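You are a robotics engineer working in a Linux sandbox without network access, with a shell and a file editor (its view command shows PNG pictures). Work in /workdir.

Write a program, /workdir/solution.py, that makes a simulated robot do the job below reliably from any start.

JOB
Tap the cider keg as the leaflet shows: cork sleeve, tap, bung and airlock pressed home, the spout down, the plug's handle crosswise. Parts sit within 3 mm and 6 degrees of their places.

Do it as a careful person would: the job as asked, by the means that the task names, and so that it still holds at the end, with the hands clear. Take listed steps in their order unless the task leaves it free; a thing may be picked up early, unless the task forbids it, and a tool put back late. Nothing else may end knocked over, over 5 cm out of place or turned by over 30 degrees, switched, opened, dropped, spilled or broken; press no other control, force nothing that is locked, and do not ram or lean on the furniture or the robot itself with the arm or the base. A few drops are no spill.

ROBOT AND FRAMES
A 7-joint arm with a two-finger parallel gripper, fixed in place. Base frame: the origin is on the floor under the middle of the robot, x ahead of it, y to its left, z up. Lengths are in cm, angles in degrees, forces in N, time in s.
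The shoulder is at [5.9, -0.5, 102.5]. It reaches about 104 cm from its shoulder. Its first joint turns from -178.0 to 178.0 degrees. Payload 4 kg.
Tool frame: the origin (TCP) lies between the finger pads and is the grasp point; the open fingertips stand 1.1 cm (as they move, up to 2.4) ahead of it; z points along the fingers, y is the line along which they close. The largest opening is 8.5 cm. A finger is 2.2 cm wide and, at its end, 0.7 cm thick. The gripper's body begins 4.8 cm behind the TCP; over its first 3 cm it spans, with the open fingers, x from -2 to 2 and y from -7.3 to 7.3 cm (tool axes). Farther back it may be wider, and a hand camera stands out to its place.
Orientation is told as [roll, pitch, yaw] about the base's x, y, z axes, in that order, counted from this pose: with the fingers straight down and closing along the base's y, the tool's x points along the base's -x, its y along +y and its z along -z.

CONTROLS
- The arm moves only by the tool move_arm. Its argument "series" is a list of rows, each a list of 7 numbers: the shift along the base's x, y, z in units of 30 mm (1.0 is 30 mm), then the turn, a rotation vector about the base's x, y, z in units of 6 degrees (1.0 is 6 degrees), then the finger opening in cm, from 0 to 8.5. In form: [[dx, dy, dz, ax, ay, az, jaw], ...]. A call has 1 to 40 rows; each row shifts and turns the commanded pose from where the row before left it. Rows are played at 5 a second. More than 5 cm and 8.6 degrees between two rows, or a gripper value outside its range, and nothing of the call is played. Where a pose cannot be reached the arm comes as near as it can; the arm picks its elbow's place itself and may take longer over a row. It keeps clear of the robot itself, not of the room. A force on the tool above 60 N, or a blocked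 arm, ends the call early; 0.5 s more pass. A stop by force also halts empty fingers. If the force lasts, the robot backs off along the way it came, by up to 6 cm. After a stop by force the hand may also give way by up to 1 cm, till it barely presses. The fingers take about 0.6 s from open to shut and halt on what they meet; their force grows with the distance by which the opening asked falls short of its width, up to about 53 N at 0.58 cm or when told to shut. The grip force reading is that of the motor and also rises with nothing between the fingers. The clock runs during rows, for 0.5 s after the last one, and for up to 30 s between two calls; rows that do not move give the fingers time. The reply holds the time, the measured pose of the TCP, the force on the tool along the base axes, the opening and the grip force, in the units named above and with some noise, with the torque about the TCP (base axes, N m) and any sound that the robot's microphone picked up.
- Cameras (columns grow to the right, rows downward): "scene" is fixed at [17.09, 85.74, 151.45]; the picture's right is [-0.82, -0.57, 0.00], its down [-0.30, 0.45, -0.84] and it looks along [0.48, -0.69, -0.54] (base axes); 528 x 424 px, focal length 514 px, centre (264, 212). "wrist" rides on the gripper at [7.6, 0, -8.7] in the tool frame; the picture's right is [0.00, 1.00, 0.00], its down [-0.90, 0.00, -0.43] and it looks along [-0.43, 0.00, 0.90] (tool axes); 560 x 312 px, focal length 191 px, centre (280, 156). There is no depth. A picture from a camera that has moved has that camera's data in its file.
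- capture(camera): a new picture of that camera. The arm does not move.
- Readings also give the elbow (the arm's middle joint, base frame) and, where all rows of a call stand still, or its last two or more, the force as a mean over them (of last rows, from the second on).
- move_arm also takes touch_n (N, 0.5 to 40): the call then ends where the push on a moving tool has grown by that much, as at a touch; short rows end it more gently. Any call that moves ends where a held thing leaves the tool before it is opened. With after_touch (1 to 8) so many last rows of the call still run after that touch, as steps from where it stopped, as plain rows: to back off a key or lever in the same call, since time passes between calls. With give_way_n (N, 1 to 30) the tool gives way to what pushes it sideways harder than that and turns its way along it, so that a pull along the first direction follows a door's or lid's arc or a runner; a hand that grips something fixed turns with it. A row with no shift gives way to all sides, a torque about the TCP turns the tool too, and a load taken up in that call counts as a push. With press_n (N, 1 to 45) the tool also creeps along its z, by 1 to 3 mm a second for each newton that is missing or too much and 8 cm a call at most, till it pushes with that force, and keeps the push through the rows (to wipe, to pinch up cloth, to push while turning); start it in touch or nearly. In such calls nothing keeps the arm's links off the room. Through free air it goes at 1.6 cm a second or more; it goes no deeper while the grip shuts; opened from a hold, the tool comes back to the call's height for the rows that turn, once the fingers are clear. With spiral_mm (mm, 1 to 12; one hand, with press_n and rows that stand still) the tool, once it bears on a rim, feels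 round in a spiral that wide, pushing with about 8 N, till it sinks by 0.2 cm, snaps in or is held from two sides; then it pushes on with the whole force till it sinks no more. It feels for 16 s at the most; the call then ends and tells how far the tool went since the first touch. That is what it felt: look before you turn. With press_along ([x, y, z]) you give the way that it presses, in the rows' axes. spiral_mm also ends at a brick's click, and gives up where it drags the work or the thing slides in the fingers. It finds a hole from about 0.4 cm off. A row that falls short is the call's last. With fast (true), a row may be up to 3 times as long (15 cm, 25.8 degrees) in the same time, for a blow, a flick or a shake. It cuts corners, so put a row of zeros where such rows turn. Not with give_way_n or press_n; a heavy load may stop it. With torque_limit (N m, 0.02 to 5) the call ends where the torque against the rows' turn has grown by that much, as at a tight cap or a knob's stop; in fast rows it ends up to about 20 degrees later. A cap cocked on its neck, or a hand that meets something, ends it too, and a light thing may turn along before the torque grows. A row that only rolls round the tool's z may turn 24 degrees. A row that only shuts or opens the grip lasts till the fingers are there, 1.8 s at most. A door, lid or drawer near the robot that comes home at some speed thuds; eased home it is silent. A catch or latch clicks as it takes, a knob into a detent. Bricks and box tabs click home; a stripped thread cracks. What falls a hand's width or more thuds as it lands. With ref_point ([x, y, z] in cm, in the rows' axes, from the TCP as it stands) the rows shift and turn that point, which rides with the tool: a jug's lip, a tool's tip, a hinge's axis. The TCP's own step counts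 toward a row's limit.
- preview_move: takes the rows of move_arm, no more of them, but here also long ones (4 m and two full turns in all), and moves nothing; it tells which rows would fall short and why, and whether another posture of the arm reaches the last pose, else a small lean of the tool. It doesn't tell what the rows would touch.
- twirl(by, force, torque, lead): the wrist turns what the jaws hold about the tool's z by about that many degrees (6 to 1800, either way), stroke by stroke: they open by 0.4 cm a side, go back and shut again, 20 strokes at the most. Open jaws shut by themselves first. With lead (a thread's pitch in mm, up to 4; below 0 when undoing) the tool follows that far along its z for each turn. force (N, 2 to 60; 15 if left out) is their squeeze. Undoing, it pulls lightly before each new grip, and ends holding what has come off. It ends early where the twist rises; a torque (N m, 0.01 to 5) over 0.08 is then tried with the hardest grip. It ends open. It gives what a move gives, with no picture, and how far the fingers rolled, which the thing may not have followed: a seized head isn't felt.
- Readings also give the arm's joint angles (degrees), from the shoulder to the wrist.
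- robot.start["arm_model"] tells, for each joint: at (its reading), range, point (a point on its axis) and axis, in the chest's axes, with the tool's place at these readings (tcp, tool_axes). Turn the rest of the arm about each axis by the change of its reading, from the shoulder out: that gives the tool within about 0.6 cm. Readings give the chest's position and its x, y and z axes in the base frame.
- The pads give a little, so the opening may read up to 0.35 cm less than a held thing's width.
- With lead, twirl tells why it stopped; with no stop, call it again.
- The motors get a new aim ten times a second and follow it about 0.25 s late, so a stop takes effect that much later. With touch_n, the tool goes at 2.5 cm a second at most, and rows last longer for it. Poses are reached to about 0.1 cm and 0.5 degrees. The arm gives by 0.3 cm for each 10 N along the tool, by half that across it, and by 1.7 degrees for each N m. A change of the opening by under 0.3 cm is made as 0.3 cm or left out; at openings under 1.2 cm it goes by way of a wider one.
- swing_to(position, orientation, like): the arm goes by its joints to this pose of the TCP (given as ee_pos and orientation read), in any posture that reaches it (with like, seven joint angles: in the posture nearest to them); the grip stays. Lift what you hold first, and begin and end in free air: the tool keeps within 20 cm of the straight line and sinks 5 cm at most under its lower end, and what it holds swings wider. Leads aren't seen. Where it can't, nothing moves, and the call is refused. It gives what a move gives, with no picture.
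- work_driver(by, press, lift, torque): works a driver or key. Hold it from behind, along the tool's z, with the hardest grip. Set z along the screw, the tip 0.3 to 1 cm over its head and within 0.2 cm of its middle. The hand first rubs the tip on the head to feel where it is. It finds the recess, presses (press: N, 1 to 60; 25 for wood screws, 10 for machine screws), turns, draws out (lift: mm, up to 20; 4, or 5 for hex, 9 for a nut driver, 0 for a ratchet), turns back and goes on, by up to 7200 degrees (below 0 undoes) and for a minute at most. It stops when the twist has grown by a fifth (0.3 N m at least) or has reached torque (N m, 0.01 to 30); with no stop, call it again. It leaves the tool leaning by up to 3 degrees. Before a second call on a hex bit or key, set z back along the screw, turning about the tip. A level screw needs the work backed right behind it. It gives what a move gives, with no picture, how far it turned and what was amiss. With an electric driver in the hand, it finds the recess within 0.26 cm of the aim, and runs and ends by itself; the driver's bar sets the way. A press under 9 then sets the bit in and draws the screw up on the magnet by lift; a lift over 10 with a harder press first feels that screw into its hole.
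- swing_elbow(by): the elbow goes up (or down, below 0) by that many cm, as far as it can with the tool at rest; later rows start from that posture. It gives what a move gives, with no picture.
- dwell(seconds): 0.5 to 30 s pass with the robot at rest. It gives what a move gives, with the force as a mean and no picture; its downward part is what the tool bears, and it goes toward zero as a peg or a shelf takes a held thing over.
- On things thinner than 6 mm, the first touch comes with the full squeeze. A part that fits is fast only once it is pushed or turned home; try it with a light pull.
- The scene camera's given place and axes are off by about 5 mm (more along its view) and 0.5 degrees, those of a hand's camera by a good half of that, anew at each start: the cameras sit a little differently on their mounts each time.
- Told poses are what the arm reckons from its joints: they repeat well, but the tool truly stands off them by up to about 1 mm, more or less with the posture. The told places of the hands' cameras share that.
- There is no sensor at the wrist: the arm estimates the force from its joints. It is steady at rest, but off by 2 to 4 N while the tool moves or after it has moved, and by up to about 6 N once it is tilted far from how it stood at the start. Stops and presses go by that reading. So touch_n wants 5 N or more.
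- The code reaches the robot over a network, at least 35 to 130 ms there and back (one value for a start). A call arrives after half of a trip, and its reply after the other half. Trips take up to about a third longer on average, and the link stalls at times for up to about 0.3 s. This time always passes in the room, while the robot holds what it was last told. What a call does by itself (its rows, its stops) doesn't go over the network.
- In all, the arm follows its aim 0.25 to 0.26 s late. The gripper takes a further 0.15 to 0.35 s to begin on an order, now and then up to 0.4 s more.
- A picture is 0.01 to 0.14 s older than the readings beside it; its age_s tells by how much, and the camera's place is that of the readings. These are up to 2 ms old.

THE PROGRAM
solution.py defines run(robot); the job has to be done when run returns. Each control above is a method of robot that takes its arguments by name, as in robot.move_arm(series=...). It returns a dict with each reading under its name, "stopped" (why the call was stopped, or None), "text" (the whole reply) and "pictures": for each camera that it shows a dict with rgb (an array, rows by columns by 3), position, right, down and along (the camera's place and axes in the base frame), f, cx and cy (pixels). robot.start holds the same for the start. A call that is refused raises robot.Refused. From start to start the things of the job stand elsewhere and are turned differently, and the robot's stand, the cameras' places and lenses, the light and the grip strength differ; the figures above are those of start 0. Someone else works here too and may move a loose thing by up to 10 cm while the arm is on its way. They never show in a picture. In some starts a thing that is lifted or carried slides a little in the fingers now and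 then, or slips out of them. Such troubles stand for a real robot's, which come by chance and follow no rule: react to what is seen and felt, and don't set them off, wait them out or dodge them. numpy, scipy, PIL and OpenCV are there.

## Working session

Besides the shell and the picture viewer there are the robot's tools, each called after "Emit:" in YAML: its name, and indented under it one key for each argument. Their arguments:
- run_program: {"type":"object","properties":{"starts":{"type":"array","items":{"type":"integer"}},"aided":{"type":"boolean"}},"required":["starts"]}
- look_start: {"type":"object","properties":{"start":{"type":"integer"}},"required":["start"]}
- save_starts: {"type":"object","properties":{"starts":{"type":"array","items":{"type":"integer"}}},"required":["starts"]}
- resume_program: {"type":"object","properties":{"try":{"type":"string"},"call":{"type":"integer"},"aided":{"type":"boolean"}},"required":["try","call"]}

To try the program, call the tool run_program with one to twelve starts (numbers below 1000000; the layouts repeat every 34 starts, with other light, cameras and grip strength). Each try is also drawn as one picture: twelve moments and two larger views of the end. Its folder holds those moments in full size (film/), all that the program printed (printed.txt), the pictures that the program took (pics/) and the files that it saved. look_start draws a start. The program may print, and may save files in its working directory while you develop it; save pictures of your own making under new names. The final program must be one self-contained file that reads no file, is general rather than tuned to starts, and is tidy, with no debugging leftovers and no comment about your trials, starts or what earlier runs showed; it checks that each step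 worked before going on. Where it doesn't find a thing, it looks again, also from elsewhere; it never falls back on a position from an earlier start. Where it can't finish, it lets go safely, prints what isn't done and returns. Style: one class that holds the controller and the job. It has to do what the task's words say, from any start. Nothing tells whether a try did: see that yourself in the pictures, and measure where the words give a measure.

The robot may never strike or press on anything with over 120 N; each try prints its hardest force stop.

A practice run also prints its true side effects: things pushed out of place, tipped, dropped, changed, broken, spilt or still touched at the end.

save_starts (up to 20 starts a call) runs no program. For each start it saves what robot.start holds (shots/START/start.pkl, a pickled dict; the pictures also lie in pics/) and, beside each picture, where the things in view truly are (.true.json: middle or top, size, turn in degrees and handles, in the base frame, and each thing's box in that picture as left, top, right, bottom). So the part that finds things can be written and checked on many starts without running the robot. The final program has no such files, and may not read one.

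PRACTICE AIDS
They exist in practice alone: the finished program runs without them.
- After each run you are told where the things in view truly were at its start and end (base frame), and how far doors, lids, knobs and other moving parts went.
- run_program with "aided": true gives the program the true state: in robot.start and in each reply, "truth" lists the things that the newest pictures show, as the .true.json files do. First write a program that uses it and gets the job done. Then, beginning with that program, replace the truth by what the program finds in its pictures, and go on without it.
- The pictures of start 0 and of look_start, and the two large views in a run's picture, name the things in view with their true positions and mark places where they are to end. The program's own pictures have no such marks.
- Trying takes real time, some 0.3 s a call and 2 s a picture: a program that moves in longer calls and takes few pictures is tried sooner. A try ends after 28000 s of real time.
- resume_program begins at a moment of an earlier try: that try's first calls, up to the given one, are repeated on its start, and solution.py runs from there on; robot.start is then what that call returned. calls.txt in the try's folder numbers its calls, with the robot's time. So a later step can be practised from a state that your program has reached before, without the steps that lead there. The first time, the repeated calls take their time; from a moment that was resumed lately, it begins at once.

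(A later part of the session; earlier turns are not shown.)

```bash
cd /workdir/src; cat a_geometry.py
```

```text
"""Taps the cider keg: cork sleeve, tap, plug, bung and airlock, in the leaflet's order.

Lengths are in cm, forces in N and angles in radians unless said otherwise. A pose is a 4 x 4 matrix.
A part's own frame has its origin at the shoulder that seats, with z pointing out of the hole.
"""
from contextlib import suppress
from functools import lru_cache
from itertools import islice, product
from types import SimpleNamespace as Record

import cv2
import numpy as np
from scipy.spatial import ConvexHull
from scipy.spatial.transform import Rotation

X, Y, Z = np.eye(3)
DEG = np.pi / 180
TABLE = 74.0
FINGERS_DOWN = np.diag([-1.0, 1.0, -1.0])
WIDE_OPEN = 8.5
MAST = np.array([-6.0, 18.0])


# ---------------------------------------------------------------- poses

def norm(v):
    return np.linalg.norm(v, axis=-1)


def unit(v):
    return v / np.maximum(norm(v), 1e-9)[..., None]


def pose(turn=np.eye(3), at=(0, 0, 0)):
    turn, at = np.asarray(turn, float), np.asarray(at, float)
    out = np.zeros(np.broadcast_shapes(turn.shape[:-2], at.shape[:-1]) + (4, 4))
    out[..., :3, :3], out[..., :3, 3], out[..., 3, 3] = turn, at, 1
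    return out


def shift(by):
    return pose(at=by)


def spin(axis, angle):
    vectors = np.asarray(angle, float)[..., None] * axis
    turns = Rotation.from_rotvec(vectors.reshape(-1, 3)).as_matrix()
    return pose(turns.reshape(vectors.shape + (3,)))


def facing(z, y):
    """The turn that has this z axis, and its y axis as near to the given one as can be."""
    x = unit(np.cross(y, z))
    z = np.broadcast_to(unit(np.asarray(z, float)), x.shape)
    return pose(np.stack([x, np.cross(z, x), z], -1))


def twist(step):
    return pose(Rotation.from_rotvec(step[3:]).as_matrix(), step[:3])


def inverse(T):
    return np.linalg.inv(T)


def about(place, motion):
    """A motion that is given in the frame of a place, in the base frame."""
    return place @ motion @ inverse(place)


def apply(T, points):
    return np.asarray(points, float) @ np.swapaxes(T[..., :3, :3], -1, -2) + (
        T[:3, 3] if T.ndim == 2 else T[..., None, :3, 3])


def turn_between(start, goal):
    return Rotation.from_matrix(goal[..., :3, :3] @ np.swapaxes(start[..., :3, :3], -1, -2)).as_rotvec()


def circle(count):
    return np.arange(count) * 2 * np.pi / count


def heading(angle):
    return np.stack([np.cos(angle), np.sin(angle), np.zeros_like(angle)], -1)


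def bearing(v):
    return np.arctan2(v[1], v[0])


def slope(azimuth, elevation):
    return np.cos(elevation)[..., None] * heading(azimuth) + np.sin(elevation)[..., None] * Z


def grid(*axes):
    return np.stack(np.meshgrid(*axes, indexing="ij"), -1).reshape(-1, len(axes)).astype(float)


# ---------------------------------------------------------------- shapes

def box(x, y, z):
    return grid(x, y, z)


def lathe(*profile, sides=24):
    """Corners of a body of revolution about z, from (radius, height) pairs."""
    return np.vstack([radius * heading(circle(sides)) + height * Z for radius, height in profile])


def solid(*corners, colour=None):
    """The convex hull of the corners, with its planes and the two planes that meet in each edge."""
    corners = np.vstack(corners)
    hull = ConvexHull(corners)
    face, side = np.nonzero(hull.neighbors > np.arange(len(hull.neighbors))[:, None])
    left, right = hull.equations[face], hull.equations[hull.neighbors[face, side]]
    bend = (left[:, :3] * right[:, :3]).sum(1)
    real = bend < 0.99999
    ends = np.stack([hull.simplices[face, (side + 1) % 3], hull.simplices[face, (side + 2) % 3]], 1)
    return Record(corners=corners[hull.vertices], faces=corners[hull.simplices], edges=corners[ends[real]],
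                  left=left[real], right=right[real], sharp=bend[real] < 0.4,
                  planes=np.unique(hull.equations.round(5), axis=0), colour=colour)


def skin(body, pitch):
    """Points all over a solid's surface, about a pitch apart; corners and edges come first."""
    count = int(np.ptp(body.corners, axis=0).max() / pitch * 2) + 2
    shares = grid(*[np.linspace(0, 1, count)] * 2)
    shares = np.column_stack([shares, 1 - shares.sum(1)])[shares.sum(1) <= 1]
    along = np.linspace(0, 1, count)[:, None, None]
    points = np.vstack([body.corners, *(along * body.edges[:, 0] + (1 - along) * body.edges[:, 1]),
                        *(shares @ body.faces)])
    return points[np.unique(np.round(points / pitch), axis=0, return_index=True)[1]]


def ring(place, radius, radial=False):
    """A circle marked on a surface: its line segments and the surface's normal at each."""
    out = heading(circle(32)) @ place[:3, :3].T
    points = place[:3, 3] + radius * out
    return np.stack([points, np.roll(points, -1, 0)], 1), out if radial else np.tile(place[:3, 2], (32, 1))


def model(solids, marks=(), bulk=None, spots=(), snaps=True, twists=0, **more):
    """Solids, marks and printed spots are what a camera sees of a thing; the hand keeps clear of its bulk."""
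    corners = np.vstack([body.corners for body in solids])
    middle = (corners.min(0) + corners.max(0)) / 2
    bulk = bulk or solids
    pitch = max(0.5, norm(corners - middle).max() / 8)
    return Record(solids=solids, marks=marks, bulk=bulk, painted=[*solids, *spots], corners=corners, middle=middle,
                  radius=norm(corners - middle).max(), skin=np.vstack([skin(body, pitch) for body in bulk]),
                  snaps=snaps, twists=twists, **more)


def keg_model():
    """The keg on its cradle: origin on the table under the bung hole, x from the tap's head to the back."""
    def girth(x):
        return 8.32 - 1.31 * (x / 11) ** 2

    def staves(xs, sides):
        return apply(axis, lathe(*[(girth(x), x) for x in xs], sides=sides))

    axis = shift(13.5 * Z) @ facing(X, Z)
    cradle = [solid(box((x - 1.05, x + 1.05), (-7.96, 7.96), (0,)), box((x - 1.05, x + 1.05), (-6.27, 6.27), (8,)))
              for x in (-5, 5)]
    feet = [solid(box((x - 1.15, x + 1.15), (-9.95, 9.95), (0, 0.2))) for x in (-5, 5)]
    rim = lathe((6.2, -11), (7.05, -11), (6.2, -10), (7.25, -10), sides=16).reshape(4, 16, 3)
    chime = [solid(apply(axis, rim[:, [k - 1, k]].reshape(-1, 3))) for k in range(16)]
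    marks = [ring(axis @ shift(side * x * Z), girth(x) + 0.05, radial=True)
             for x in (4.19, 5.81, 8.98, 10.61) for side in (-1, 1)]
    marks += [ring(TAP_HOLE, 1.17), ring(TAP_HOLE, 1.79), ring(shift(21.72 * Z), 1.47)]
    return model([solid(staves(np.linspace(-11, 11, 11), 48), colour="wood")] + cradle + feet, marks,
                 [solid(staves((-10.4, -7, -3, 0, 3, 7, 11), 20))] + chime + cradle + feet)


def board_model():
    """The board that the tap and the sleeve lie on: origin on the table, x towards its rail."""
    blocks = [((-8, 8), (-10, 10), (0, 0.8)), ((3.17, 8), (-10, 10), (0, 3.38)),
              ((-4.29, -1.19), (-5.27, -2.73), (0.8, 3.2))]
    holes = [ring(shift((5.57, y, 3.38)), radius) for y, radius in ((-7, 0.63), (0, 1.52), (7, 0.52))]
    return model([solid(box(*block), colour="blue") for block in blocks], holes)


def leaflet_model():
    """The leaflet on its stand: origin on the table under the middle of its lower edge, x to its back."""
    slope = shift(0.2 * Z) @ spin(Y, -62 * DEG)
    sheet = apply(slope, box((0, 30.3), (-21, 21), (-0.3, 0)))
    drawings = [solid(apply(slope, lathe((size, 0), (size, 0.1), sides=8) + (x, y, 0)), colour="walnut")
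                for x, y, size in ((20.5, 15.3, 4.3), (6.5, -5, 4.3), (8, -15.3, 3.3))]
    return model([solid(sheet, colour="paper")], bulk=[solid(sheet, box((0, 20), (-21, 21), (0,)))], spots=drawings)


def tap_solids():
    bends = ((0, 5.81, 0), (0, 6.97, 10), (-0.48, 7.5, 50), (-1.2, 7.73, 82), (-2.3, 7.97, 90))
    discs = [apply(shift((0, y, z)) @ spin(X, angle * DEG), lathe((0.79, 0), sides=16)) for y, z, angle in bends]
    pieces = [lathe((0.53, -2.6), (0.73, -2.3), (0.73, 0)), lathe((1.16, 0), (1.26, 0.3), (1.11, 1.05)),
              lathe((1.14, 1.05), (1.14, 2.2)), box((-1.31, 1.31), (-1.4, 1.4), (2.2, 5.8))]
    return [solid(piece, colour="wood") for piece in pieces + [np.vstack(discs[k:k + 2]) for k in range(4)]]


def plug_solids():
    handle = np.vstack([box((-1.72, 1.72), (-0.54, 0.54), (0.86, 2.34)), box((-1.95, 1.95), (-0.31, 0.31), (0.86, 2.34)),
                        box((-1.72, 1.72), (-0.31, 0.31), (0.63, 2.57))])
    pieces = [lathe((0.38, -2.53), (0.53, -2.23), (0.53, 0)), lathe((0.91, 0), (0.91, 0.37)),
              lathe((0.6, 0.37), (0.6, 0.63)), handle]
    return [solid(piece, colour="walnut") for piece in pieces]


def stopper(nose, head, bore, **more):
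    """A stepped stopper with a bore; nose and head are each (radius, length, chamfer)."""
    (r0, l0, c0), (r1, l1, c1) = nose, head
    solids = [solid(lathe((r0 - c0, -l0), (r0, c0 - l0), (r0, 0), sides=32), colour="wood"),
              solid(lathe((r1, 0), (r1, l1 - c1), (r1 - c1, l1), sides=32), colour="wood")]
    marks = [ring(shift(l1 * Z), bore), ring(shift(-l0 * Z) @ spin(X, np.pi), bore)]
    return model(solids, marks, nose=l0, back=l1, holds=[(None, 2 * r1, 0.0, l1 - c1, 0)], rolls=None, **more)


def airlock_solids():
    white = [lathe((0.38, -1.96), (0.53, -1.56), (0.53, 0)), lathe((0.9, 0), (0.9, 0.42)),
             lathe((0.9, 0.42), (1.64, 1.05), (1.64, 4.42), sides=32)]
    cap = lathe((1.67, 4.42), (1.67, 5.29), (1.52, 5.44), sides=32)
    return [solid(piece, colour="white") for piece in white] + [solid(cap, colour="red")]


# A part goes into its host at "seat", given in the host's frame; "rolls" are its right turns about its own
# axis (None: any). "nose" is the length that goes in and "back" the height of the face that can be pressed.
# Each of its "holds" is (the roll of the closing line or None for any, width, from height, to height), and
# each of its "rests" the (tilt, roll), in degrees, at which it can be laid down; the better ones come first.
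TAP_HOLE = shift((-10.4, 0, 10)) @ facing(-X, Z)
PLUG_HOLE = shift((0, 1.4, 4.0)) @ facing(Y, Z)
MODELS = {
    "keg": keg_model(),
    "board": board_model(),
    "leaflet": leaflet_model(),
    "sleeve": stopper((1.21, 1.8, 0.12), (1.61, 2.0, 0.1), 0.69, host="keg", seat=TAP_HOLE, rests=[(0, 0), (90, 0)]),
    "tap": model(tap_solids(), [ring(PLUG_HOLE, 0.6)], host="sleeve", seat=shift(2.0 * Z), rolls=(0,),
                 nose=2.6, back=5.8, rests=[(90, 0), (90, 180)],
                 holds=[(0, 2.62, 2.2, 5.8, 0.6), (np.pi / 2, 2.8, 2.2, 5.8, 0.6), (None, 2.45, 0.1, 1.5, 0)]),
    "plug": model(plug_solids(), host="tap", seat=PLUG_HOLE, rolls=(0, np.pi), nose=2.53, back=2.57, snaps=False,
                  rests=[(100, 90), (0, 0), (90, 45)], holds=[(0, 3.95, 0.7, 2.5, 0), (np.pi / 2, 1.08, 0.7, 2.5, 1.0)]),
    "bung": stopper((1.45, 1.6, 0.19), (2.0, 1.8, 0.17), 0.52, host="keg", seat=shift(21.8 * Z), rests=[(0, 0), (90, 0)],
                    twists=2),
    "airlock": model(airlock_solids(), host="bung", seat=shift(1.8 * Z), rolls=None, nose=1.96, back=5.44,
                     rests=[(90, 0)], holds=[(None, 3.3, 1.05, 5.3, 0)]),
}
FIXTURES = ("keg", "board", "leaflet")
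PARTS = ("sleeve", "tap", "plug", "bung", "airlock")


def fingertip(jaw):
    """How far ahead of the TCP the fingertips stand at this opening."""
    return np.sqrt(5.75 ** 2 - (jaw / 2 - 0.57) ** 2) - 3.33


def finger_solids(jaw):
    tip, half, knuckle = fingertip(jaw), jaw / 2, 6.2 + 0.08 * jaw
    pieces = [
        [box((-1.1, 1.1), (half, half + 0.75), (tip - 3.8, tip))],
        [box((-0.8, 0.8), (half + 0.5, half + 1.25), (tip - 1.9,)),
         box((-1.4, 1.4), (half + 0.2, half + 3.1), (tip - 5.7, tip - 4.6))],
        [box((-1.95, 1.95), (half + 0.1, half + 1.4), (tip - 5.1, tip - 3.9)), box((-1.95, 1.95), (0.7, 2), (-8.4, -7.2))],
        [box((-1.4, 1.4), (half + 1.8, half + 3.1), (tip - 5.7, tip - 4.6)),
         box((-1.4, 1.4), (knuckle - 1.5, knuckle), (tip - 10.2 + 0.14 * (WIDE_OPEN - jaw), tip - 8.2)),
         box((-1.4, 1.4), (3,), (-9.2,))],
    ]
    return [solid(np.vstack(piece) * (1, side, 1)) for piece in pieces for side in (-1, 1)]


CAMERA = shift((7.6, 0, -8.7)) @ spin(Y, -25.4 * DEG) @ spin(Z, np.pi / 2)
PALM = solid(box((-2.2, 2.2), (-3.2, 3.2), (-6.1,)), lathe((3.9, -9), (4.0, -14), sides=12))
WRIST = [solid(lathe((4.4, -13), (4.7, -31), sides=12)),
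         solid(apply(CAMERA, box((-2.3, 2.3), (-1.7, 1.7), (-2.7, 0.2)))),
         solid(box((3,), (-1.2, 1.2), (-13.5, -11.5)), box((8.5,), (-1.2, 1.2), (-11.5, -10))),
         solid(box((3, 7.5), (-4.7, 4.7), (-17.5, -13.8))),
         solid(box((-5.7, -3), (-1.5, 1.5), (-13, -8.5)))]
```

```bash
cd /workdir/src; cat d_grasps.py c_arm.py; cat ../dbg.py
```

```text
# ---------------------------------------------------------------- ways to hold a part

HOVER = 6.0
STANDOFF = 1.5
ROOMY, TIGHT, GRAZING = 0.9, 0.2, -0.15
TWIST = 18 * DEG
LOWERING = [shift(3 * Z), shift(1.5 * Z)]
WIGGLE = 5 * DEG
FEELING_PUSH, SLIDING_PUSH, WIGGLING_PUSH, HELD_PUSH, FIRM_PUSH = 15, 15, 25, 33, 48
EASY, PINCH = 9, 15


def grasp_table(tools, width, opening, costs):
    """Grasps: the tool's pose in the part's frame, the width gripped, the opening before and after, and a cost."""
    fields = [("tool", float, (4, 4)), ("width", float), ("opening", float), ("cost", float)]
    return np.array([(tool, width, opening, cost) for tool, cost in zip(tools, costs)], fields).view(np.recarray)


def own_turns(name):
    """The turns about its axis after which a part looks the same."""
    return spin(Z, MODELS[name].rolls or circle(24))


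def own_gaps(name, tools, jaw):
    """How far the hand keeps from a part, at each pose of the tool in the part's frame."""
    part, pads = ([obstacle(body, np.eye(4)) for body in bodies] for bodies in (MODELS[name].solids, finger_solids(jaw)[:2]))
    return np.minimum(clearance(tools, hand_points(jaw), part, 0.5, floor=-np.inf),
                      clearance(inverse(tools), MODELS[name].corners, pads, 0.5, floor=-np.inf))


def hold(name, tools, width, play, costs):
    """Those poses of the tool, in a part's frame, to which the hand can come and shut on this width."""
    opening = min(width + play, WIDE_OPEN)
    for back, jaw, needed in ((-0.3, width + 0.35, 0.03), (0, opening, 0.15), (1.5, opening, 0.15), (3, opening, 0.15)):
        clear = own_gaps(name, tools @ shift(-back * Z), jaw) > needed
        tools, costs = tools[clear], costs[clear]
    return grasp_table(tools, width, opening, costs)


def holds_across(name, face, play, leans, depths, cost):
    """Grasps across a part's axis, with the fingers leaning every way along it."""
    roll, width, low, high, spread = face
    rolls = [roll, roll + np.pi] if roll is not None else circle(16) if MODELS[name].rolls else [0]
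    roll, lean, flip, height, depth = grid(rolls, leans, (0, np.pi), np.linspace(low, high, 5)[1:], depths).T
    tools = (shift(height[:, None] * Z) @ spin(Y, np.pi - lean) @ spin(Z, flip)
             @ shift((depth - fingertip(width))[:, None] * Z))
    lines = apply(inverse(tools), grid((0, -spread, spread), (0,), np.linspace(low, high, 30))).reshape(-1, 3, 30, 3)
    gripped = ((np.abs(lines[..., 0]) < 1.05) & (lines[..., 2] < fingertip(width) - 0.15)).mean(2) * (high - low)
    costs = cost + 2.5 * np.maximum(0, 1.8 - gripped[:, 0]) + 0.5 * (1.4 - depth) * np.sin(lean)
    firm = gripped.max(1) > 0.7
    return hold(name, (spin(Z, roll - np.pi / 2) @ tools)[firm], width, play, costs[firm])


def holds_by_ends(name, play, depths, asides, cost):
    """Grasps by a part's two ends, which only serve to move it."""
    shape = MODELS[name]
    length = shape.nose + shape.back
    roll, flip, depth, aside = grid(circle(12) if shape.rolls else [0], (0, np.pi), depths, asides).T
    tools = (spin(Z, roll) @ shift((shape.back - length / 2) * Z) @ facing(X, Z) @ spin(Z, flip)
             @ shift((depth - fingertip(length))[:, None] * Z + aside[:, None] * X))
    return hold(name, tools, length, play, cost + 4 - depth + np.abs(aside))


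@lru_cache(maxsize=None)
def holds(name):
    """The ways to hold a part. Snug ones, for tight places, open the fingers less and may grip less deep."""
    shape, found = MODELS[name], []
    for cost, play, step, depths, asides in ((0, 1.4, 15, (0.5, 0.9, 1.4), (0,)),
                                             (3, 0.7, 7.5, (0.1, 0.3, 0.6), (-0.7, 0, 0.7))):
        found += [holds_across(name, face, play, np.arange(0, 181, step) * DEG, depths, cost + 2 * rank)
                  for rank, face in enumerate(shape.holds)]
        if shape.nose + shape.back < WIDE_OPEN - 0.8:
            found.append(holds_by_ends(name, play, [depth for depth in depths if depth > 0.2], asides, cost))
    return np.concatenate(found).view(np.recarray)


@lru_cache(maxsize=None)
def pinches(name):
    """Rough grasps, askew and anywhere on a part, which only serve to get it out of a tight spot."""
    shape = MODELS[name]
    roll, skew, lean, flip, along, depth = grid(circle(6) if shape.rolls else [0], np.arange(-60, 91, 30) * DEG, circle(18),
                                                (0, np.pi), (-0.4, 0, 0.4), (0.1, 0.6)).T
    tips = (shift(shape.middle + shape.radius * along[:, None] * Z) @ spin(Z, roll) @ spin(X, skew) @ spin(Y, lean)
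            @ spin(Z, flip) @ shift(depth[:, None] * Z))
    x, y, z = np.moveaxis(apply(inverse(tips), shape.skin), -1, 0)
    low, high = (side * np.where((np.abs(x) < 1.3) & (z < 0.1), side * y, -9).max(1) for side in (-1, 1))
    widths = np.ceil(2 * (high - low)) / 2
    tools = tips @ shift((low + high)[:, None] / 2 * Y)
    found = [hold(name, tools[widths == width] @ shift(-fingertip(width) * Z), width, 0.5,
                  PINCH + (2 * np.abs(np.sin(2 * skew)) + 3 * np.abs(along) - 4 * depth + 3)[widths == width])
             for width in np.arange(1, 6.1, 0.5) if (widths == width).any()]
    return np.concatenate(found).view(np.recarray)


def pushes(name):
    """Poses of the tool, in a part's frame, at which the fingertips bear on the middle of its back."""
    jaw = {"sleeve": 1.2, "tap": 1.8}.get(name, 0.0)
    roll, lean, flip = grid(circle(4) if MODELS[name].rolls else [0], np.arange(0, 61, 15) * DEG, (0, np.pi)).T
    edge = -1.1 * (lean > 0) * np.cos(flip)
    tools = (spin(Z, roll) @ shift(MODELS[name].back * Z) @ spin(Y, np.pi - lean) @ spin(Z, flip)
             @ shift(edge[:, None] * X - fingertip(jaw) * Z))
    clear = own_gaps(name, shift(0.3 * Z) @ tools, jaw) > 0.05
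    return grasp_table(tools[clear], jaw, jaw, 4 * lean[clear])


def give(tool, force):
    """How far the tool's aim has to move to change its push by this force."""
    return 0.04 * (force + (force @ tool[:3, 2]) * tool[:3, 2])


# ---------------------------------------------------------------- the arm

def read_pose(reading):
    turn = Rotation.from_euler("xyz", reading["orientation"], degrees=True).as_matrix()
    return pose(turn @ FINGERS_DOWN, reading["ee_pos"])


def arm_model(start):
    told = start["arm_model"]
    chest = pose(np.transpose(start["chest axes"]), start["chest position"])
    arm = Record(zero=np.radians(told["at"]), limits=np.radians(told["range"]), points=apply(chest, told["point"]),
                 axes=unit(np.array(told["axis"]) @ chest[:3, :3].T),
                 tool=chest @ pose(np.transpose(told["tool_axes"]), told["tcp"]))
    (arm.tool,), (arm.points,), (arm.axes,) = forward(arm, np.zeros((1, 7)))
    arm.zero = np.zeros(7)
    arm.shoulder = np.r_[arm.points[0, :2], arm.points[1, 2]]
    arm.upper, arm.fore, arm.hand = np.diff([*arm.points[[1, 3, 5], 2], arm.tool[2, 3]])
    arm.signs = np.sign(arm.axes @ (Y + Z))
    return arm


def forward(arm, joints):
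    """For each row of joint angles the tool's pose, and a point on each joint's axis and its direction."""
    carried, points, axes = pose(at=np.zeros((len(joints), 3))), [], []
    for point, axis, angles in zip(arm.points, arm.axes, (joints - arm.zero).T):
        points.append(apply(carried, [point])[:, 0])
        axes.append(carried[:, :3, :3] @ axis)
        carried = carried @ shift(point) @ spin(axis, angles) @ shift(-point)
    return carried @ arm.tool, np.stack(points, 1), np.stack(axes, 1)


def converge(arm, joints, goals, turning=1.0):
    """Moves each row of joint angles as little as it can towards its goal, within the joints' ranges."""
    weights = np.r_[np.full(3, 1 / 30), np.full(3, turning)]
    for _ in range(10):
        tools, points, axes = forward(arm, joints)
        error = np.hstack([(goals - tools)[:, :3, 3], turn_between(tools, goals)]) * weights
        rates = np.dstack([np.cross(axes, tools[:, None, :3, 3] - points), axes]) * weights
        step = rates @ np.linalg.solve(rates.swapaxes(1, 2) @ rates + 0.002 * np.eye(6), error[..., None])
        joints = np.clip(joints + np.clip(step[..., 0], -0.3, 0.3), *(arm.limits + (1 * DEG, -1 * DEG)).T)
    return joints


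def ball_joint(turns, other_way):
    """The three angles, about z, y and z, that make up each turn."""
    side = -1 if other_way else 1
    return np.stack([np.arctan2(side * turns[..., 1, 2], side * turns[..., 0, 2]),
                     side * np.arccos(np.clip(turns[..., 2, 2], -1, 1)),
                     np.arctan2(side * turns[..., 2, 1], -side * turns[..., 2, 0])], -1)


def postures(arm, tools):
    """For each pose of the tool the joint angles of a fixed set of postures, and how awkward each one is."""
    swivels = np.arange(-75, 76, 15) * DEG
    reach = tools[:, :3, 3] - arm.hand * tools[:, :3, 2] - arm.shoulder
    length, ahead = norm(reach), unit(reach)[:, None]
    bend = np.arccos(np.clip((length ** 2 - arm.upper ** 2 - arm.fore ** 2) / (2 * arm.upper * arm.fore), -1, 1))
    rise = np.arctan2(arm.fore * np.sin(bend), arm.upper + arm.fore * np.cos(bend))[:, None, None]
    above = unit(Z - ahead * ahead[..., 2:])
    out = np.cos(swivels)[:, None] * above + np.sin(swivels)[:, None] * np.cross(ahead, above)
    upper = facing(np.cos(rise) * ahead + np.sin(rise) * out, np.cross(out, ahead))[..., :3, :3]
    wrist = (upper @ spin(Y, bend)[:, None, :3, :3]).swapaxes(2, 3) @ (tools[:, None, :3, :3] @ arm.tool[:3, :3].T)
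    elbow = np.broadcast_to(bend[:, None, None], upper.shape[:2] + (1,))
    joints = np.hstack([np.dstack([ball_joint(upper, back), elbow, ball_joint(wrist, flipped)])
                        for back, flipped in product((False, True), repeat=2)]) * arm.signs
    margins = np.minimum(joints - arm.limits[:, 0], arm.limits[:, 1] - joints) / DEG
    tight = np.maximum(0, 1 - margins / (25, 15, 25, 20, 25, 15, 25))
    awkward = (3 * tight ** 2 + np.maximum(0, 5 - margins)).sum(2)
    awkward += np.tile(swivels, 4) ** 2 + np.maximum(0, 1 - np.abs(joints[..., 5]) / 0.35)
    from_mast = norm(arm.shoulder[:2] + arm.upper * upper[..., :2, 2] - MAST)
    usable = (margins > (4, 4, 4, 1, 4, 4, 4)).all(2) & (joints[..., 3] > 14 * DEG) & np.tile(from_mast > 15, 4)
    return joints, np.where(usable, awkward, np.inf)


def postures_along(arm, legs):
    """Like postures, for tools that go through several poses (legs, tools, 4, 4) in one posture.
    Gives the joint angles at the first pose."""
    joints, awkward = zip(*(postures(arm, tools) for tools in legs))
    jumps = np.abs(np.array(joints) - joints[0]).max((0, 3))
    return joints[0], np.where(jumps < 60 * DEG, np.max(awkward, 0) + 0.5 * jumps, np.inf)


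def travel(start, goal):
    return 0.25 * np.abs(goal - start).max(-1) + 0.05 * np.abs(goal - start).sum(-1)


# ---------------------------------------------------------------- keeping clear

BODY_POINTS = np.vstack([points + 0.5 * unit(points - points.mean(0))
                         for points in (skin(body, 1.8) for body in [PALM] + WRIST)])


@lru_cache(maxsize=None)
def finger_points(jaw):
    return np.vstack([skin(body, 0.6 if k < 2 else 1.1) for k, body in enumerate(finger_solids(jaw))])


def hand_points(jaw):
    return np.vstack([finger_points(round(jaw, 1)), BODY_POINTS])


def obstacle(body, place):
    corners = apply(place, body.corners)
    return Record(planes=body.planes @ inverse(place), low=corners.min(0), high=corners.max(0))


def clearance(poses, points, obstacles, enough, floor=TABLE):
    """For each pose of a cloud of points its least distance from the table and the obstacles, up to enough."""
    if len(poses) > 200:
        return np.concatenate([clearance(half, points, obstacles, enough, floor) for half in np.array_split(poses, 2)])
    clouds = apply(poses, points)
    gaps = np.minimum(clouds[..., 2].min(1) - floor, enough)
    low, high = clouds.min(1), clouds.max(1)
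    for thing in obstacles:
        sets = np.nonzero((gaps > -0.2) & ((high > thing.low - enough) & (low < thing.high + enough)).all(1))[0]
        near = clouds[sets]
        which, point = np.nonzero(((near > thing.low - enough) & (near < thing.high + enough)).all(2))
        distances = (near[which, point] @ thing.planes[:, :3].T + thing.planes[:, 3]).max(1)
        np.minimum.at(gaps, sets[which], distances)
    return gaps


import pickle, time, functools, traceback
np.set_printoptions(precision=2, suppress=True, linewidth=220)
LOG = open("log.txt", "w"); RECORD = []; STATE = Record(depth=0, call=0, t=0, truth={})
TRUE = {'tap plug':'plug','cork sleeve':'sleeve','wooden tap':'tap','wooden bung':'bung','white airlock':'airlock','fittings board':'board','leaflet':'leaflet'}
def log(*a): print("  " * STATE.depth + " ".join(str(x) for x in a), file=LOG, flush=True)
def short(x):
    if isinstance(x, np.ndarray) and x.shape == (4, 4): return f"<{x[:3,3]} z{x[:3,2]} y{x[:3,1]}>"
    if isinstance(x, np.ndarray): return str(x) if x.size < 8 else "arr"
    if isinstance(x, (float, np.floating)): return "%.2f" % x
    if isinstance(x, tuple): return "(" + ", ".join(short(v) for v in x) + ")"
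    if isinstance(x, Record): return "view" if hasattr(x, "tones") else "{" + " ".join(f"{k}={short(v)}" for k, v in vars(x).items()) + "}"
    if isinstance(x, list): return f"[{len(x)}]"
    return str(x)[:60]
def trace(name, args=True):
    f = getattr(KegTapper, name)
    @functools.wraps(f)
    def g(self, *a, **k):
        log(f"> {name}", *([short(x) for x in a] if args else a[:1] if a and isinstance(a[0], str) else []), f"@{STATE.call} t{STATE.t:.0f}"); STATE.depth += 1; t0 = time.process_time()
        try: r = f(self, *a, **k)
        except RuntimeError as e: log("RAISE", e); raise
        finally: STATE.depth -= 1
        if r is not None: log(f"< {name}", short(r), "cpu %.1f" % (time.process_time() - t0))
        return r
    setattr(KegTapper, name, g)
_fe = fit_edges
SUP = []
def fit_edges(*a):
    r = _fe(*a); SUP.append(r[2]); return r
_sr = KegTapper.inspect
def sr(self, name):
    SUP.clear(); r = _sr(self, name); seat = self.seat(name); t = STATE.truth.get(name)
    if name not in self.places: log("sits", name, "GONE", "sup %.2f" % max(s[name] for s in SUP)); return r
    log("sits", name, r and self.sits_right(name), "off", apply(inverse(seat), self.places[name][:3, 3]), "ang", np.degrees(seat[:3,:3].T @ turn_between(seat, self.places[name])), "sup %.2f" % max(s[name] for s in SUP if name in s), "err", t and self.middle(name) - t["centre"])
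    return r
KegTapper.inspect = sr
_plan = KegTapper.plan
def plan(self, name):
    t0 = time.process_time(); g, tool, rests = _plan(self, name)
    log("plan", name, "w%.1f o%.1f c%.1f" % (g.width, g.opening, g.cost), "z", tool[:3, 2], "rests", len(rests), rests and rests[0][:3, 2], "cpu %.0f" % (time.process_time() - t0))
    return g, tool, rests
KegTapper.plan = plan
for n in ("survey", "find", "fetch", "pick", "bring", "lay_down", "let_go", "enter", "twist_in", "wiggle", "put_in", "push", "ease", "press", "fit", "drive_home", "draw_out", "back_off", "start_afresh", "confirm", "withdraw", "search_part", "search_fixture"):
    trace(n, args=False)
_read = KegTapper.read
def read(self, reply):
    STATE.t = reply["time_s"]
    try: return _read(self, reply)
    finally:
        extra = ""
        name = self.held
        if name and MODELS[name].host in self.places:
            e = apply(inverse(self.seat(name)), self.places[name][:3, 3])
            if norm(e) < 6: extra = f"rel {e} F {-self.force @ self.seat(name)[:3,:3]}"
        if not getattr(STATE, "swing", 0) or reply["stopped"] or reply.get("heard"):
            log(f"#{STATE.call}", self.tool[:3, 3], f"w{self.width:.2f}", extra or f"f {self.force}", str(reply["stopped"] or "")[:50], reply.get("heard") or "", "PICS" if reply.get("pictures") else "")
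KegTapper.read = read
_step = KegTapper.swing_step
def step(self, j):
    STATE.swing = 1
    try: r = _step(self, j)
    finally: STATE.swing = 0
    if not r: log("REFUSED swing", np.degrees(j))
    return r
KegTapper.swing_step = step
def picture(self, camera):
    reply = self.robot.capture(camera=camera)
    for t in reply.get("truth") or []: STATE.truth[TRUE[t["name"]]] = t
    RECORD.append(dict(call=STATE.call, camera=camera, picture=dict(reply["pictures"][camera]), tool=self.tool, width=self.width, truth=reply.get("truth"), joints=self.joints,
                       places=dict(self.places), mounts=dict(self.mounts), held=self.held, in_hand=self.in_hand, seated=list(self.seated)))
    log(f"#{STATE.call} picture {camera} no {len(RECORD) - 1}")
    return new_view(camera, reply["pictures"][camera], self.tool, self.width)
KegTapper.picture = picture
_lih = KegTapper.look_in_hand
def lih(self):
    before = self.in_hand; r = _lih(self); d = self.in_hand @ inverse(before); m = MODELS[self.held].middle
    t = STATE.truth.get(self.held)
    log("in hand", self.held, "shift", apply(self.in_hand, m) - apply(before, m), "turn", np.degrees(turn_between(before, self.in_hand)), short(r), "err", t and self.middle(self.held) - t["centre"])
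    return r
KegTapper.look_in_hand = lih
class Counted:
    def __init__(self, robot): self.r = robot; self.start = robot.start; self.Refused = robot.Refused
    def __getattr__(self, n):
        def f(**k):
            STATE.call += 1
            try: return getattr(self.r, n)(**k)
            except self.Refused as e: log("refusal:", str(e)[:200]); raise
        return f
def run(robot):
    k = KegTapper(Counted(robot))
    try: k.run()
    except Exception: traceback.print_exc(limit=-4); log(traceback.format_exc())
    pickle.dump(dict(start={a: b for a, b in robot.start.items() if a != "pictures"}, shots=RECORD, places=k.places), open("all.pkl", "wb"))
```

```bash
cd /tmp; export OMP_NUM_THREADS=1; cat t_end.py; python t_end.py '03[34]_*' 2>&1 | tail -30; cat brief.py | head -60
```

```text
from lib import *
for f in sorted(glob.glob('/workdir/runs/'+sys.argv[1]+'/all.pkl')):
    A=pickle.load(open(f,'rb')); T={}; H={}
    for s in A['shots']:
        for t in s['truth'] or []:
            n=NAMES[t['name']]; T[n]=t
            if n=='bung' and 'bung' in s['seated']+['bung']*(t['centre'][2]>95): H.setdefault(s['call'],(t.get('tilt'),t['centre'][2]))
    if T['airlock']['centre'][2]<90: continue
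    print(f.split('/')[-2],[(n,T[n]['centre'],T[n].get('tilt')) for n in ('bung','airlock')],[T[n].get('tilt') for n in PARTS[:3]],' '.join('%s'%v[0] for v in H.values()))
033_start50 [('bung', [54.4, 28.0, 95.8], 2), ('airlock', [54.4, 28.1, 99.3], 2)] [90, 90, 0] 1 0 0 1 1 1 1 1 2 2 2 2 2 2 2 2
033_start51 [('bung', [54.4, 13.0, 95.9], 1), ('airlock', [54.4, 12.9, 99.3], 1)] [90, 90, 0] 2 8 16 16 0 0 0 0 0 1 1 1 1 1 1 1 1
033_start53 [('bung', [49.4, 13.0, 95.9], 1), ('airlock', [49.4, 12.9, 99.3], 1)] [90, 90, 0] 1 1 1 0 0 0 0 0 0 0 0 0 1 1 1 1 1 1 1 1
033_start62 [('bung', [51.2, -18.7, 95.9], 0), ('airlock', [51.2, -18.7, 99.3], 0)] [90, 90, 0] 5 14 14 0 0 0 0 0 0 0 0 0 0 0 0 0
033_start63 [('bung', [71.7, 5.2, 95.9], 0), ('airlock', [71.7, 5.2, 99.3], 0)] [90, 90, 1] 1 1 1 1 1 1 1 1 1 1 1 1 1 1 1 1 1 1 1 1 0 0 0 0 0 0 0 0
034_start50 [('bung', [54.4, 27.9, 95.8], 3), ('airlock', [54.4, 27.7, 99.2], 3)] [90, 90, 1] 1 6 6 0 0 0 0 0 3 3 3 3 3 3 3 3
034_start57 [('bung', [49.4, 8.0, 95.9], 1), ('airlock', [49.4, 7.9, 99.3], 1)] [90, 90, 0] 1 13 13 2 2 2 2 2 1 1 1 1 1 1 1 1
034_start69 [('bung', [49.4, 13.0, 95.9], 0), ('airlock', [49.4, 13.0, 99.3], 0)] [90, 90, 0] 1 1 1 1 1 1 0 0 0 0 0 0 0 0
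034_start71 [('bung', [54.4, 8.0, 95.9], 1), ('airlock', [54.4, 8.1, 99.3], 1)] [90, 90, 0] 1 10 10 0 0 0 0 0 1 1 1 1 1 1 1 1
034_start72 [('bung', [59.4, 18.0, 95.8], 3), ('airlock', [59.4, 18.2, 99.3], 3)] [90, 90, 1] 1 0 4 4 0 0 0 0 0 3 3 3 3 3 3 3 3
034_start74 [('bung', [64.6, 26.5, 95.9], 1), ('airlock', [64.6, 26.6, 99.3], 1)] [90, 90, 1] 0 0 3 3 4 4 3 3 3 3 3 1 1 1 1 1 1 1 1
034_start75 [('bung', [49.4, 13.0, 95.9], 1), ('airlock', [49.4, 13.0, 99.3], 1)] [90, 90, 1] 1 10 10 3 3 8 8 8 1 3 3 0 0 0 0 0 1 1 1 1 1 1 1 1
034_start77 [('bung', [59.4, 8.0, 95.9], 1), ('airlock', [59.4, 8.1, 99.3], 1)] [90, 90, 0] 1 1 1 1 1 1 1 1 1 1 1 1 1 1
034_start79 [('bung', [49.4, 13.0, 95.9], 1), ('airlock', [49.3, 13.0, 99.3], 1)] [90, 90, 0] 1 16 16 2 2 2 2 2 2 2 2 2 2 2 2 2 2 2 1 1 1 1 1 1 1 1
034_start92 [('bung', [64.4, -7.0, 95.9], 2), ('airlock', [64.4, -6.9, 99.3], 2)] [90, 90, 0] 1 4 1 0 3 2 7 7 1 1 1 1 1 2 2 2 2 2 2 2 2
import sys,re,glob
V='-v' in sys.argv
num=lambda pat,t:[float(x) for x in re.search(pat+r' \[(.*?)\]',t).group(1).split()]
for f in sorted(glob.glob('/workdir/runs/'+sys.argv[1]+'/log.txt')):
    print('\n=====',f.split('/')[-2],end=''); L=open(f).read().split('\n')
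    P=lambda *a:print('\n  ',*a,end='')
    for i,l in enumerate(L):
        t=l.strip(); nx=L[i+1].strip() if i+1<len(L) else ''
        if t.startswith(('> fit',)): print('\n'+t[2:],end='')
        elif t.startswith('plan'): print(' |',t.split(' ',2)[2].replace('rests 0 []','').split('cpu')[0],end='')
        elif t.startswith('RAISE') and t==L[i-1].strip() or t.startswith('> press bung'): pass
        elif t.startswith(('RAISE','refusal','> find','> lay_down','> press','< pick False','Traceback','> start_afresh','> draw_out')): P(t[:150])
        elif t.startswith('in hand') and (max(map(abs,num('turn',t)))>4 or max(map(abs,num('shift',t)))>.35): P(t.replace('None ',''))
        elif t.startswith('sits') and ('-s' in sys.argv or 'True' not in t and 'bung' not in t): P(t.split(' err')[0])
        elif t.startswith('#') and ((V and nx.startswith('> push')) or nx.startswith('> ease') and V or re.search(r'thud|click|crack|pop|left the|blocked'+('|snap' if V else ''),t)): P(' ',re.sub(r'\[[^\]]*\] w','w',t,count=1)[:130])
        elif V and t.startswith('< search_part') and float(re.search(r', (\S+)\) cpu',t).group(1))<.62: P(L[i-1].strip()[2:],t[13:45],t.split(',')[-1])
    print('\nend',[l.strip() for l in L if l.strip().startswith('> withdraw')])
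```

```bash
cd /workdir/runs; ls | tail -30; ls 034_start50; grep -n "fit airlock" -A90 034_start50/log.txt | cut -c1-200 | head -130
```

```text
027_start52
027_start53
027_start56
027_start57
027_start58
027_start62
027_start63
028_start57
029_start57
030_start45
031_start51
032_start51
033_start50
033_start51
033_start53
033_start57
033_start62
033_start63
034_start50
034_start57
034_start69
034_start71
034_start72
034_start74
034_start75
034_start77
034_start78
034_start79
034_start80
034_start92
all.pkl
calls.txt
film
film.png
log.txt
pics
printed.txt
solution.py
266:> fit airlock @316 t623
267-  > put_in airlock @316 t623
268-    > fetch airlock @316 t623
269-      plan airlock w3.3 o4.7 c0.4 z [ 0.29 -0.04 -0.96] rests 0 [] cpu 10
270-      > pick airlock @316 t623
271-        #322 picture wrist no 43
272-        #323 [62.74 51.79 83.07] w4.67 f [-1.58  0.53 -0.64]   
273-        #324 [64.05 51.54 79.23] w4.67 f [-2.3  1.   1.8]   
274-        #325 [64.7  51.52 77.38] w4.67 f [-2.   0.7  2.1]   
275-        #326 [64.66 51.56 77.33] w3.16 f [-2.02  0.11  1.16]   
276-        #327 [64.66 51.56 77.34] w3.16 f [-2.14 -0.21  1.06]   
277-        #328 [62.89 51.78 83.13] w3.16 f [-2.  -0.8 -1. ]   
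278-        #329 picture wrist no 44
279-        in hand airlock shift [-0.04  0.13 -0.03] turn [-0.  0.  0.] None err [ 0.04 -0.2  -0.02]
280-      < pick True cpu 0.2
281-    > enter airlock @329 t653
282-      > bring @329 t653
283-      < bring <[-0.  0.  0.] z[0. 0. 1.] y[-0.97  0.26  0.  ]> cpu 2.4
284-      #339 [ 54.29  26.16 103.75] w3.13 rel [0.05 0.03 3.39] F [2.81 5.5  2.3 ]   
285-      #340 picture wrist no 45
286-      in hand airlock shift [ 0.07 -0.11  0.06] turn [0. 0. 0.] None err [0.01 0.03 0.01]
287-      #341 [ 54.35  26.07 102.89] w3.13 rel [-0.04 -0.    2.62] F [2.61 5.   2.  ]   
288-      #342 [ 54.37  25.9  101.13] w3.13 rel [ 0.02 -0.16  0.87] F [ 1.84  8.2  -4.5 ] stopped in row 3: it sank and bears again, or is h  
289-      #343 [ 54.41  25.92 101.1 ] w3.13 rel [ 0.   -0.01  0.83] F [2.51 7.1  3.4 ]   
290-    > push @343 t686
291-      #344 [ 54.4   25.87 101.07] w3.13 rel [ 0.   -0.04  0.81] F [ 0.9  4.1 -3.6]   
292-      #345 [ 54.41  25.85 101.03] w3.13 rel [ 0.01 -0.05  0.78] F [ 2.71  5.3  -7.2 ]   
293-      #346 [ 54.41  25.83 101.02] w3.13 rel [ 0.01 -0.07  0.77] F [  2.81   5.8  -10.2 ]   
294-      #347 [ 54.39  25.78 101.03] w3.13 rel [-0.01 -0.1   0.79] F [  0.9   3.6 -13.4]   
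295-      #348 [ 54.4   25.77 101.02] w3.13 rel [ 0.   -0.11  0.79] F [  3.91   7.1  -16.9 ]   
296-      #349 [ 54.37  25.73 101.  ] w3.13 rel [-0.02 -0.12  0.78] F [  0.6   2.2 -19.2]   
297-      #350 [ 54.38  25.72 101.  ] w3.13 rel [-0.01 -0.13  0.78] F [  3.91   5.6  -23.1 ]   
298-    > wiggle airlock @350 t692
299-      #351 [ 54.38  25.93 100.08] w3.16 rel [ 0.04  0.12 -0.1 ] F [  0.8   4.5 -26.7]  snap 
300-    > ease @351 t697
301-      #352 [ 54.39  26.06 100.13] w3.16 rel [ 0.03  0.19 -0.1 ] F [ 3.71  5.   -8.8 ]   
302-    > let_go @352 t698
303-      #353 [ 54.39  26.07 100.13] w4.72 f [-1.45 -7.27 -2.1 ]   
304-      #354 [54.46 20.01 97.79] w4.72 f [-0.9 -5.3 -3.8]   
305-  > drive_home airlock @354 t703
306-    #355 [54.46 20.02 97.8 ] w8.53 f [-0.98 -5.12 -3.94]   
307-    #362 picture wrist no 46
308-    #371 picture wrist no 47
309-    sits airlock True off [ 0.07 -0.14 -0.15] ang [ 2.93 -0.16  0.  ] sup 0.96 err [ 0.05 -0.08 -0.02]
310-  < drive_home True cpu 1.3
311-> confirm airlock @371 t737
312-  > drive_home airlock @371 t737
313-    #380 picture wrist no 48
314-    #389 picture wrist no 49
315-    sits airlock True off [ 0.05 -0.17 -0.19] ang [ 3.34 -0.1  -0.  ] sup 0.95 err [ 0.03 -0.11 -0.05]
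316-  < drive_home True cpu 2.5
317-> confirm tap @389 t772
318-  > drive_home tap @389 t772
319-    #395 picture wrist no 50
320-    #400 picture wrist no 51
321-    sits tap True off [ 0.   -0.01  0.03] ang [0.2  0.04 0.36] sup 0.66 err [-0.02 -0.17  0.03]
322-  < drive_home True cpu 0.9
323-> confirm plug @400 t797
324-  > drive_home plug @400 t797
325-    #404 picture wrist no 52
326-    #408 picture wrist no 53
327-    sits plug True off [0.01 0.09 0.01] ang [ 0.87  0.17 -1.62] sup 0.76 err [ 0.   -0.16  0.03]
328-  < drive_home True cpu 0.9
329-> withdraw @408 t820
```

```bash
cd /workdir/runs; for d in 033_* 034_*; do echo $d $(grep "sits airlock" $d/log.txt | tail -1 | cut -c19-110) "|" $(grep "sits bung" $d/log.txt | tail -1 | cut -c16-90); done; for d in 033_* 034_*; do echo $d $(grep "sits tap" $d/log.txt | tail -1 | cut -c15-90) "|" $(grep "sits plug" $d/log.txt | tail -1 | cut -c16-90); done; cat /workdir/dbg_rec.py | head -40; cat /tmp/replay.py
```

```text
033_start50 rue off [ 0.04 0.09 -0.11] ang [-1.85 -0.29 -0. ] sup 0.94 err [ 0.03 -0.14 -0.07] | rue off [ 0.01 0.01 -0.08] ang [ 0.6 -0.32 -0. ] sup 0.82 err [ 0. -0.
033_start51 rue off [ 0.04 -0.09 -0.13] ang [ 0.61 -0.13 0. ] sup 0.89 err [-0.1 0.06 -0.09] | rue off [ 0.06 -0.03 -0.02] ang [ 0.04 -1.16 -0. ] sup 0.84 err [-0.09 0.
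033_start53 rue off [-0.05 -0.11 0.08] ang [ 0.79 -0.43 -0. ] sup 0.91 err [0.12 0.05 0.12] | rue off [-0.07 -0.07 0.02] ang [-0.3 0.36 0. ] sup 0.81 err [0.11 0.01
033_start57 |
033_start62 rue off [ 0.07 0.03 -0.06] ang [ 0.45 -0.85 -0. ] sup 0.95 err [ 0.04 0.06 -0.02] | rue off [ 0.02 0.03 -0.03] ang [-0.18 -0.41 -0. ] sup 0.85 err [ 0.03 0.
033_start63 rue off [ 0.05 -0.06 -0.02] ang [-0.2 -0.34 -0. ] sup 0.94 err [ 0.03 -0.05 0.02] | rue off [ 0.17 -0.04 -0.17] ang [-0.29 -2.36 -0. ] sup 0.85 err [ 0.1 -0.
034_start50 rue off [ 0.05 -0.17 -0.19] ang [ 3.34 -0.1 -0. ] sup 0.95 err [ 0.03 -0.11 -0.05] | rue off [ 0.03 -0.02 -0.1 ] ang [-0. 0.04 -0. ] sup 0.84 err [ 0.02 -0.
034_start57 rue off [ 0.03 -0.12 -0.1 ] ang [ 1.39 -0.63 0. ] sup 0.91 err [-0.09 0.01 -0.06] | rue off [-0.04 -0.03 0. ] ang [ 0.8 -1.18 -0. ] sup 0.87 err [-0.14 0.
034_start69 rue off [ 0.04 -0.02 -0.03] ang [-0.15 -0.49 0. ] sup 0.94 err [ 0.08 -0.1 0.01] | rue off [-0.02 0. -0.01] ang [-1.67 0.99 0. ] sup 0.83 err [ 0.03 -0.
034_start71 rue off [ 0.01 0.04 -0.01] ang [-1.07 -0.52 -0. ] sup 0.95 err [ 0.05 -0.1 0.02] | rue off [-0.01 -0.05 -0.04] ang [-0.4 -0.08 -0. ] sup 0.86 err [ 0.05 -0.
034_start72 rue off [-0.02 0.09 -0.08] ang [-3.3 -0.6 -0. ] sup 0.92 err [-0.08 -0.09 -0.04] | rue off [-0.04 -0.01 -0.05] ang [-0.14 0.37 -0. ] sup 0.86 err [-0.08 -0.
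034_start74 rue off [ 0.12 0. -0. ] ang [-1.13 -0.32 0. ] sup 0.92 err [ 0.09 -0.09 0.04] | rue off [ 0.04 0.01 -0.09] ang [ 2.65 0.26 -0. ] sup 0.84 err [-0.04 0.
034_start75 rue off [-0.01 0.04 0. ] ang [-0.4 -0.22 0. ] sup 0.92 err [ 0.1 -0. 0.04] | rue off [ 0.01 -0. -0.08] ang [-1. 0.23 0. ] sup 0.85 err [ 0.13 -0.
034_start77 rue off [0.03 0.07 0. ] ang [-1.04 -0.53 0. ] sup 0.96 err [ 0.16 -0.05 0.04] | rue off [ 0.03 0.02 -0.05] ang [-0.86 -0.33 0. ] sup 0.86 err [ 0.18 -0.
034_start78 |
034_start79 rue off [-0.06 -0.02 -0. ] ang [-0.34 -1.26 -0. ] sup 0.93 err [0.08 0.12 0.04] | rue off [0.02 0.03 0.03] ang [-1.44 1.97 0. ] sup 0.82 err [0.11 0.18 0.
034_start80 |
034_start92 rue off [0.1 0.14 0.07] ang [-1.87 0.17 -0. ] sup 0.95 err [-0.14 -0.01 0.11] | rue off [ 0.06 0.05 -0.03] ang [-0.36 -0.66 0. ] sup 0.91 err [-0.2 -0.
033_start50 rue off [0.01 0.01 0.05] ang [ 0.18 0.39 -0.38] sup 0.20 err [-0.03 -0.19 | rue off [ 0.02 0.02 -0.02] ang [1.62 0.21 1.64] sup 0.22 err [-0.02 -0.14
033_start51 rue off [-0.05 -0.01 0.06] ang [0.11 0.17 0.15] sup 0.17 err [-0.18 0.07 | rue off [-0.01 0.05 -0.02] ang [ 1.07 -0.21 -0.1 ] sup 0.21 err [-0.19 0.
033_start53 rue off [-0. 0.02 0.16] ang [0.22 0.19 0.04] sup 0.21 err [0.04 0.04 0.0 | rue off [0.01 0.09 0. ] ang [ 0.76 0.26 -0.17] sup 0.24 err [ 0.1 0.06
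033_start57 rue off [-0.06 -0.03 -0.04] ang [0.18 0.05 0.13] sup 0.30 err [-0.18 0.01 | rue off [ 0.01 -0.03 -0.03] ang [ 0.64 0.29 -0.93] sup 0.32 err [-0.11 -0.
033_start62 rue off [-0.03 0. 0.03] ang [ 0.32 0.41 -0.84] sup 0.23 err [0.06 0.07 | rue off [ 0.02 0.04 -0. ] ang [ 1.74 1.06 -0.2 ] sup 0.84 err [-0. 0.
033_start63 rue off [ 0.07 -0.08 -0.03] ang [-0.06 0.2 -0.44] sup 0.16 err [-0. -0.1 | rue off [-0.09 0.03 0.04] ang [ 1.55 -0.54 0.79] sup 0.20 err [ 0.02 -0.
034_start50 rue off [ 0. -0.01 0.03] ang [0.2 0.04 0.36] sup 0.66 err [-0.02 -0.17 | rue off [0.01 0.09 0.01] ang [ 0.87 0.17 -1.62] sup 0.76 err [ 0. -0.16
034_start57 rue off [0.02 0.02 0.09] ang [ 0.13 -0.08 0.51] sup 0.68 err [-0.17 0.04 | rue off [-0.01 0.06 0.02] ang [0.84 0.57 0.15] sup 0.81 err [-0.16 0.05
034_start69 rue off [-0.01 0.01 0.08] ang [ 0.14 0.37 -0.16] sup 0.63 err [-0.01 -0.1 | rue off [0.07 0.1 0.02] ang [ 1.3 -0.23 -0.52] sup 0.78 err [ 0.05 -0.03
034_start71 rue off [ 0.05 -0.02 0.09] ang [ 0.05 0.09 -0.02] sup 0.66 err [-0.01 -0.1 | rue off [0.02 0.05 0.02] ang [ 1.61 1.37 -1.12] sup 0.72 err [-0. -0.04
034_start72 rue off [-0. 0. 0.09] ang [ 0.08 0.12 -0.04] sup 0.69 err [-0.11 -0.1 | rue off [0.03 0.06 0.04] ang [ 1.74 0.46 -0.41] sup 0.83 err [-0.1 -0.07
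034_start74 rue off [-0.02 0.01 0.06] ang [0.34 0.05 0.07] sup 0.68 err [-0.05 -0.08 | rue off [-0.03 0.04 -0.02] ang [2.23 0.07 0.36] sup 0.85 err [ 0.04 -0.06
034_start75 rue off [-0.04 0.01 0.11] ang [ 0.28 0.49 -0.09] sup 0.61 err [ 0.04 -0.0 | rue off [0.1 0.07 0.03] ang [ 1.05 0.39 -0.07] sup 0.72 err [ 0.06 0.03
034_start77 rue off [-0.06 0.05 0.07] ang [ 0.26 -0.01 0.5 ] sup 0.59 err [ 0.09 -0. | rue off [0.01 0.1 0.03] ang [ 1.16 -0.24 -0.09] sup 0.72 err [ 0.14 0.05
034_start78 rue off [-0.05 0. 0.06] ang [ 0.08 -0.18 0.27] sup 0.69 err [-0.14 -0.0 |
034_start79 rue off [0. 0.01 0.08] ang [ 0.17 0.2 -0.21] sup 0.57 err [0.02 0.08 0.0 | rue off [0.09 0.07 0.02] ang [ 1.39 0.7 -0.15] sup 0.70 err [ 0.01 0.18
034_start80 rue off [-0.04 0.01 0.15] ang [ 0.25 -0.04 0.11] sup 0.64 err [-0.21 -0. | rue off [0.04 0.07 0.03] ang [ 0.55 0.15 -0. ] sup 0.78 err [-0.19 0.03
034_start92 rue off [0.05 0.03 0.03] ang [-0. -0.43 0.37] sup 0.67 err [-0.26 -0.08 | rue off [0.01 0.01 0.02] ang [ 0.68 -0.82 0.71] sup 0.78 err [-0.26 -0.03


import pickle, time
RECORD = []
def _picture(self, camera):
    reply = self.robot.capture(camera=camera)
    RECORD.append(dict(camera=camera, picture=dict(reply["pictures"][camera]), tool=self.tool, width=self.width, truth=reply.get("truth"), joints=self.joints))
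    return new_view(camera, reply["pictures"][camera], self.tool, self.width)
KegTapper.picture = _picture
def run(robot):
    np.set_printoptions(precision=2, suppress=True, linewidth=200)
    k = KegTapper(robot)
    for c in ("scene", "wrist"):
        RECORD.append(dict(camera=c, picture=dict(robot.start["pictures"][c]), tool=k.tool, width=k.width, truth=robot.start.get("truth"), joints=k.joints))
    v = new_view("scene", robot.start["pictures"]["scene"], k.tool, k.width)
    area = grid(np.arange(10, 110, 1.5), np.arange(-100, 100, 1.5), [0]); d = norm(area[:, :2] - [6, 0]); area = area[(d > 28) & (d < 110)]
    for name in FIXTURES:
        k.places[name], q = k.search_fixture(name, [v], area); print(name, k.places[name][:3, 3], q)
    B, K = k.places["board"], k.places["keg"]
    az = np.arctan2(*(k.arm.shoulder - B[:3, 3])[1::-1]); kaz = np.arctan2(-K[1, 0], -K[0, 0])
    try:
        for spot, a, el, dist in ((apply(B, (0, 4, 2)), az - 60 * DEG, 60, 28), (apply(B, (6, 0, 2)), az + np.pi, 70, 28), (apply(B, (0, -6, 2)), az + 60 * DEG, 60, 28), (apply(K, (-8, 0, 12)), kaz - 20 * DEG, 45, 24)):
            t0 = time.time()
            k.look_at(spot, heading(a) + np.tan(el * DEG) * Z, dist)
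            print("look", k.tool[:3, 3], k.tool[:3, 2], np.degrees(k.joints), "%.1f" % (time.time() - t0))
    except RuntimeError as e:
        print("FAILED", e)
    k.picture("scene")
    pickle.dump(dict(start={a: b for a, b in robot.start.items() if a != "pictures"}, shots=RECORD), open("rec.pkl", "wb"))
from lib import *
def state(run,j):
    A=pickle.load(open(f'/workdir/runs/{run}/all.pkl','rb')); s=A['shots'][j]
    class R:
        start=A['start']; Refused=KeyError
    k=KegTapper(R()); k.places=dict(s['places']); k.mounts=s['mounts']; k.tool=s['tool']; k.joints=s['joints']; k.width=s['width']; k.held=s['held']; k.in_hand=s['in_hand']; k.seated=list(s['seated'])
    V=[new_view(x['camera'],x['picture'],x['tool'],x['width']) for x in A['shots'][1:6]]; k.views=V; k.picture=lambda c: V[-1]
    k.measure_table(); k.swing_step=lambda j: True
    return k,A
```

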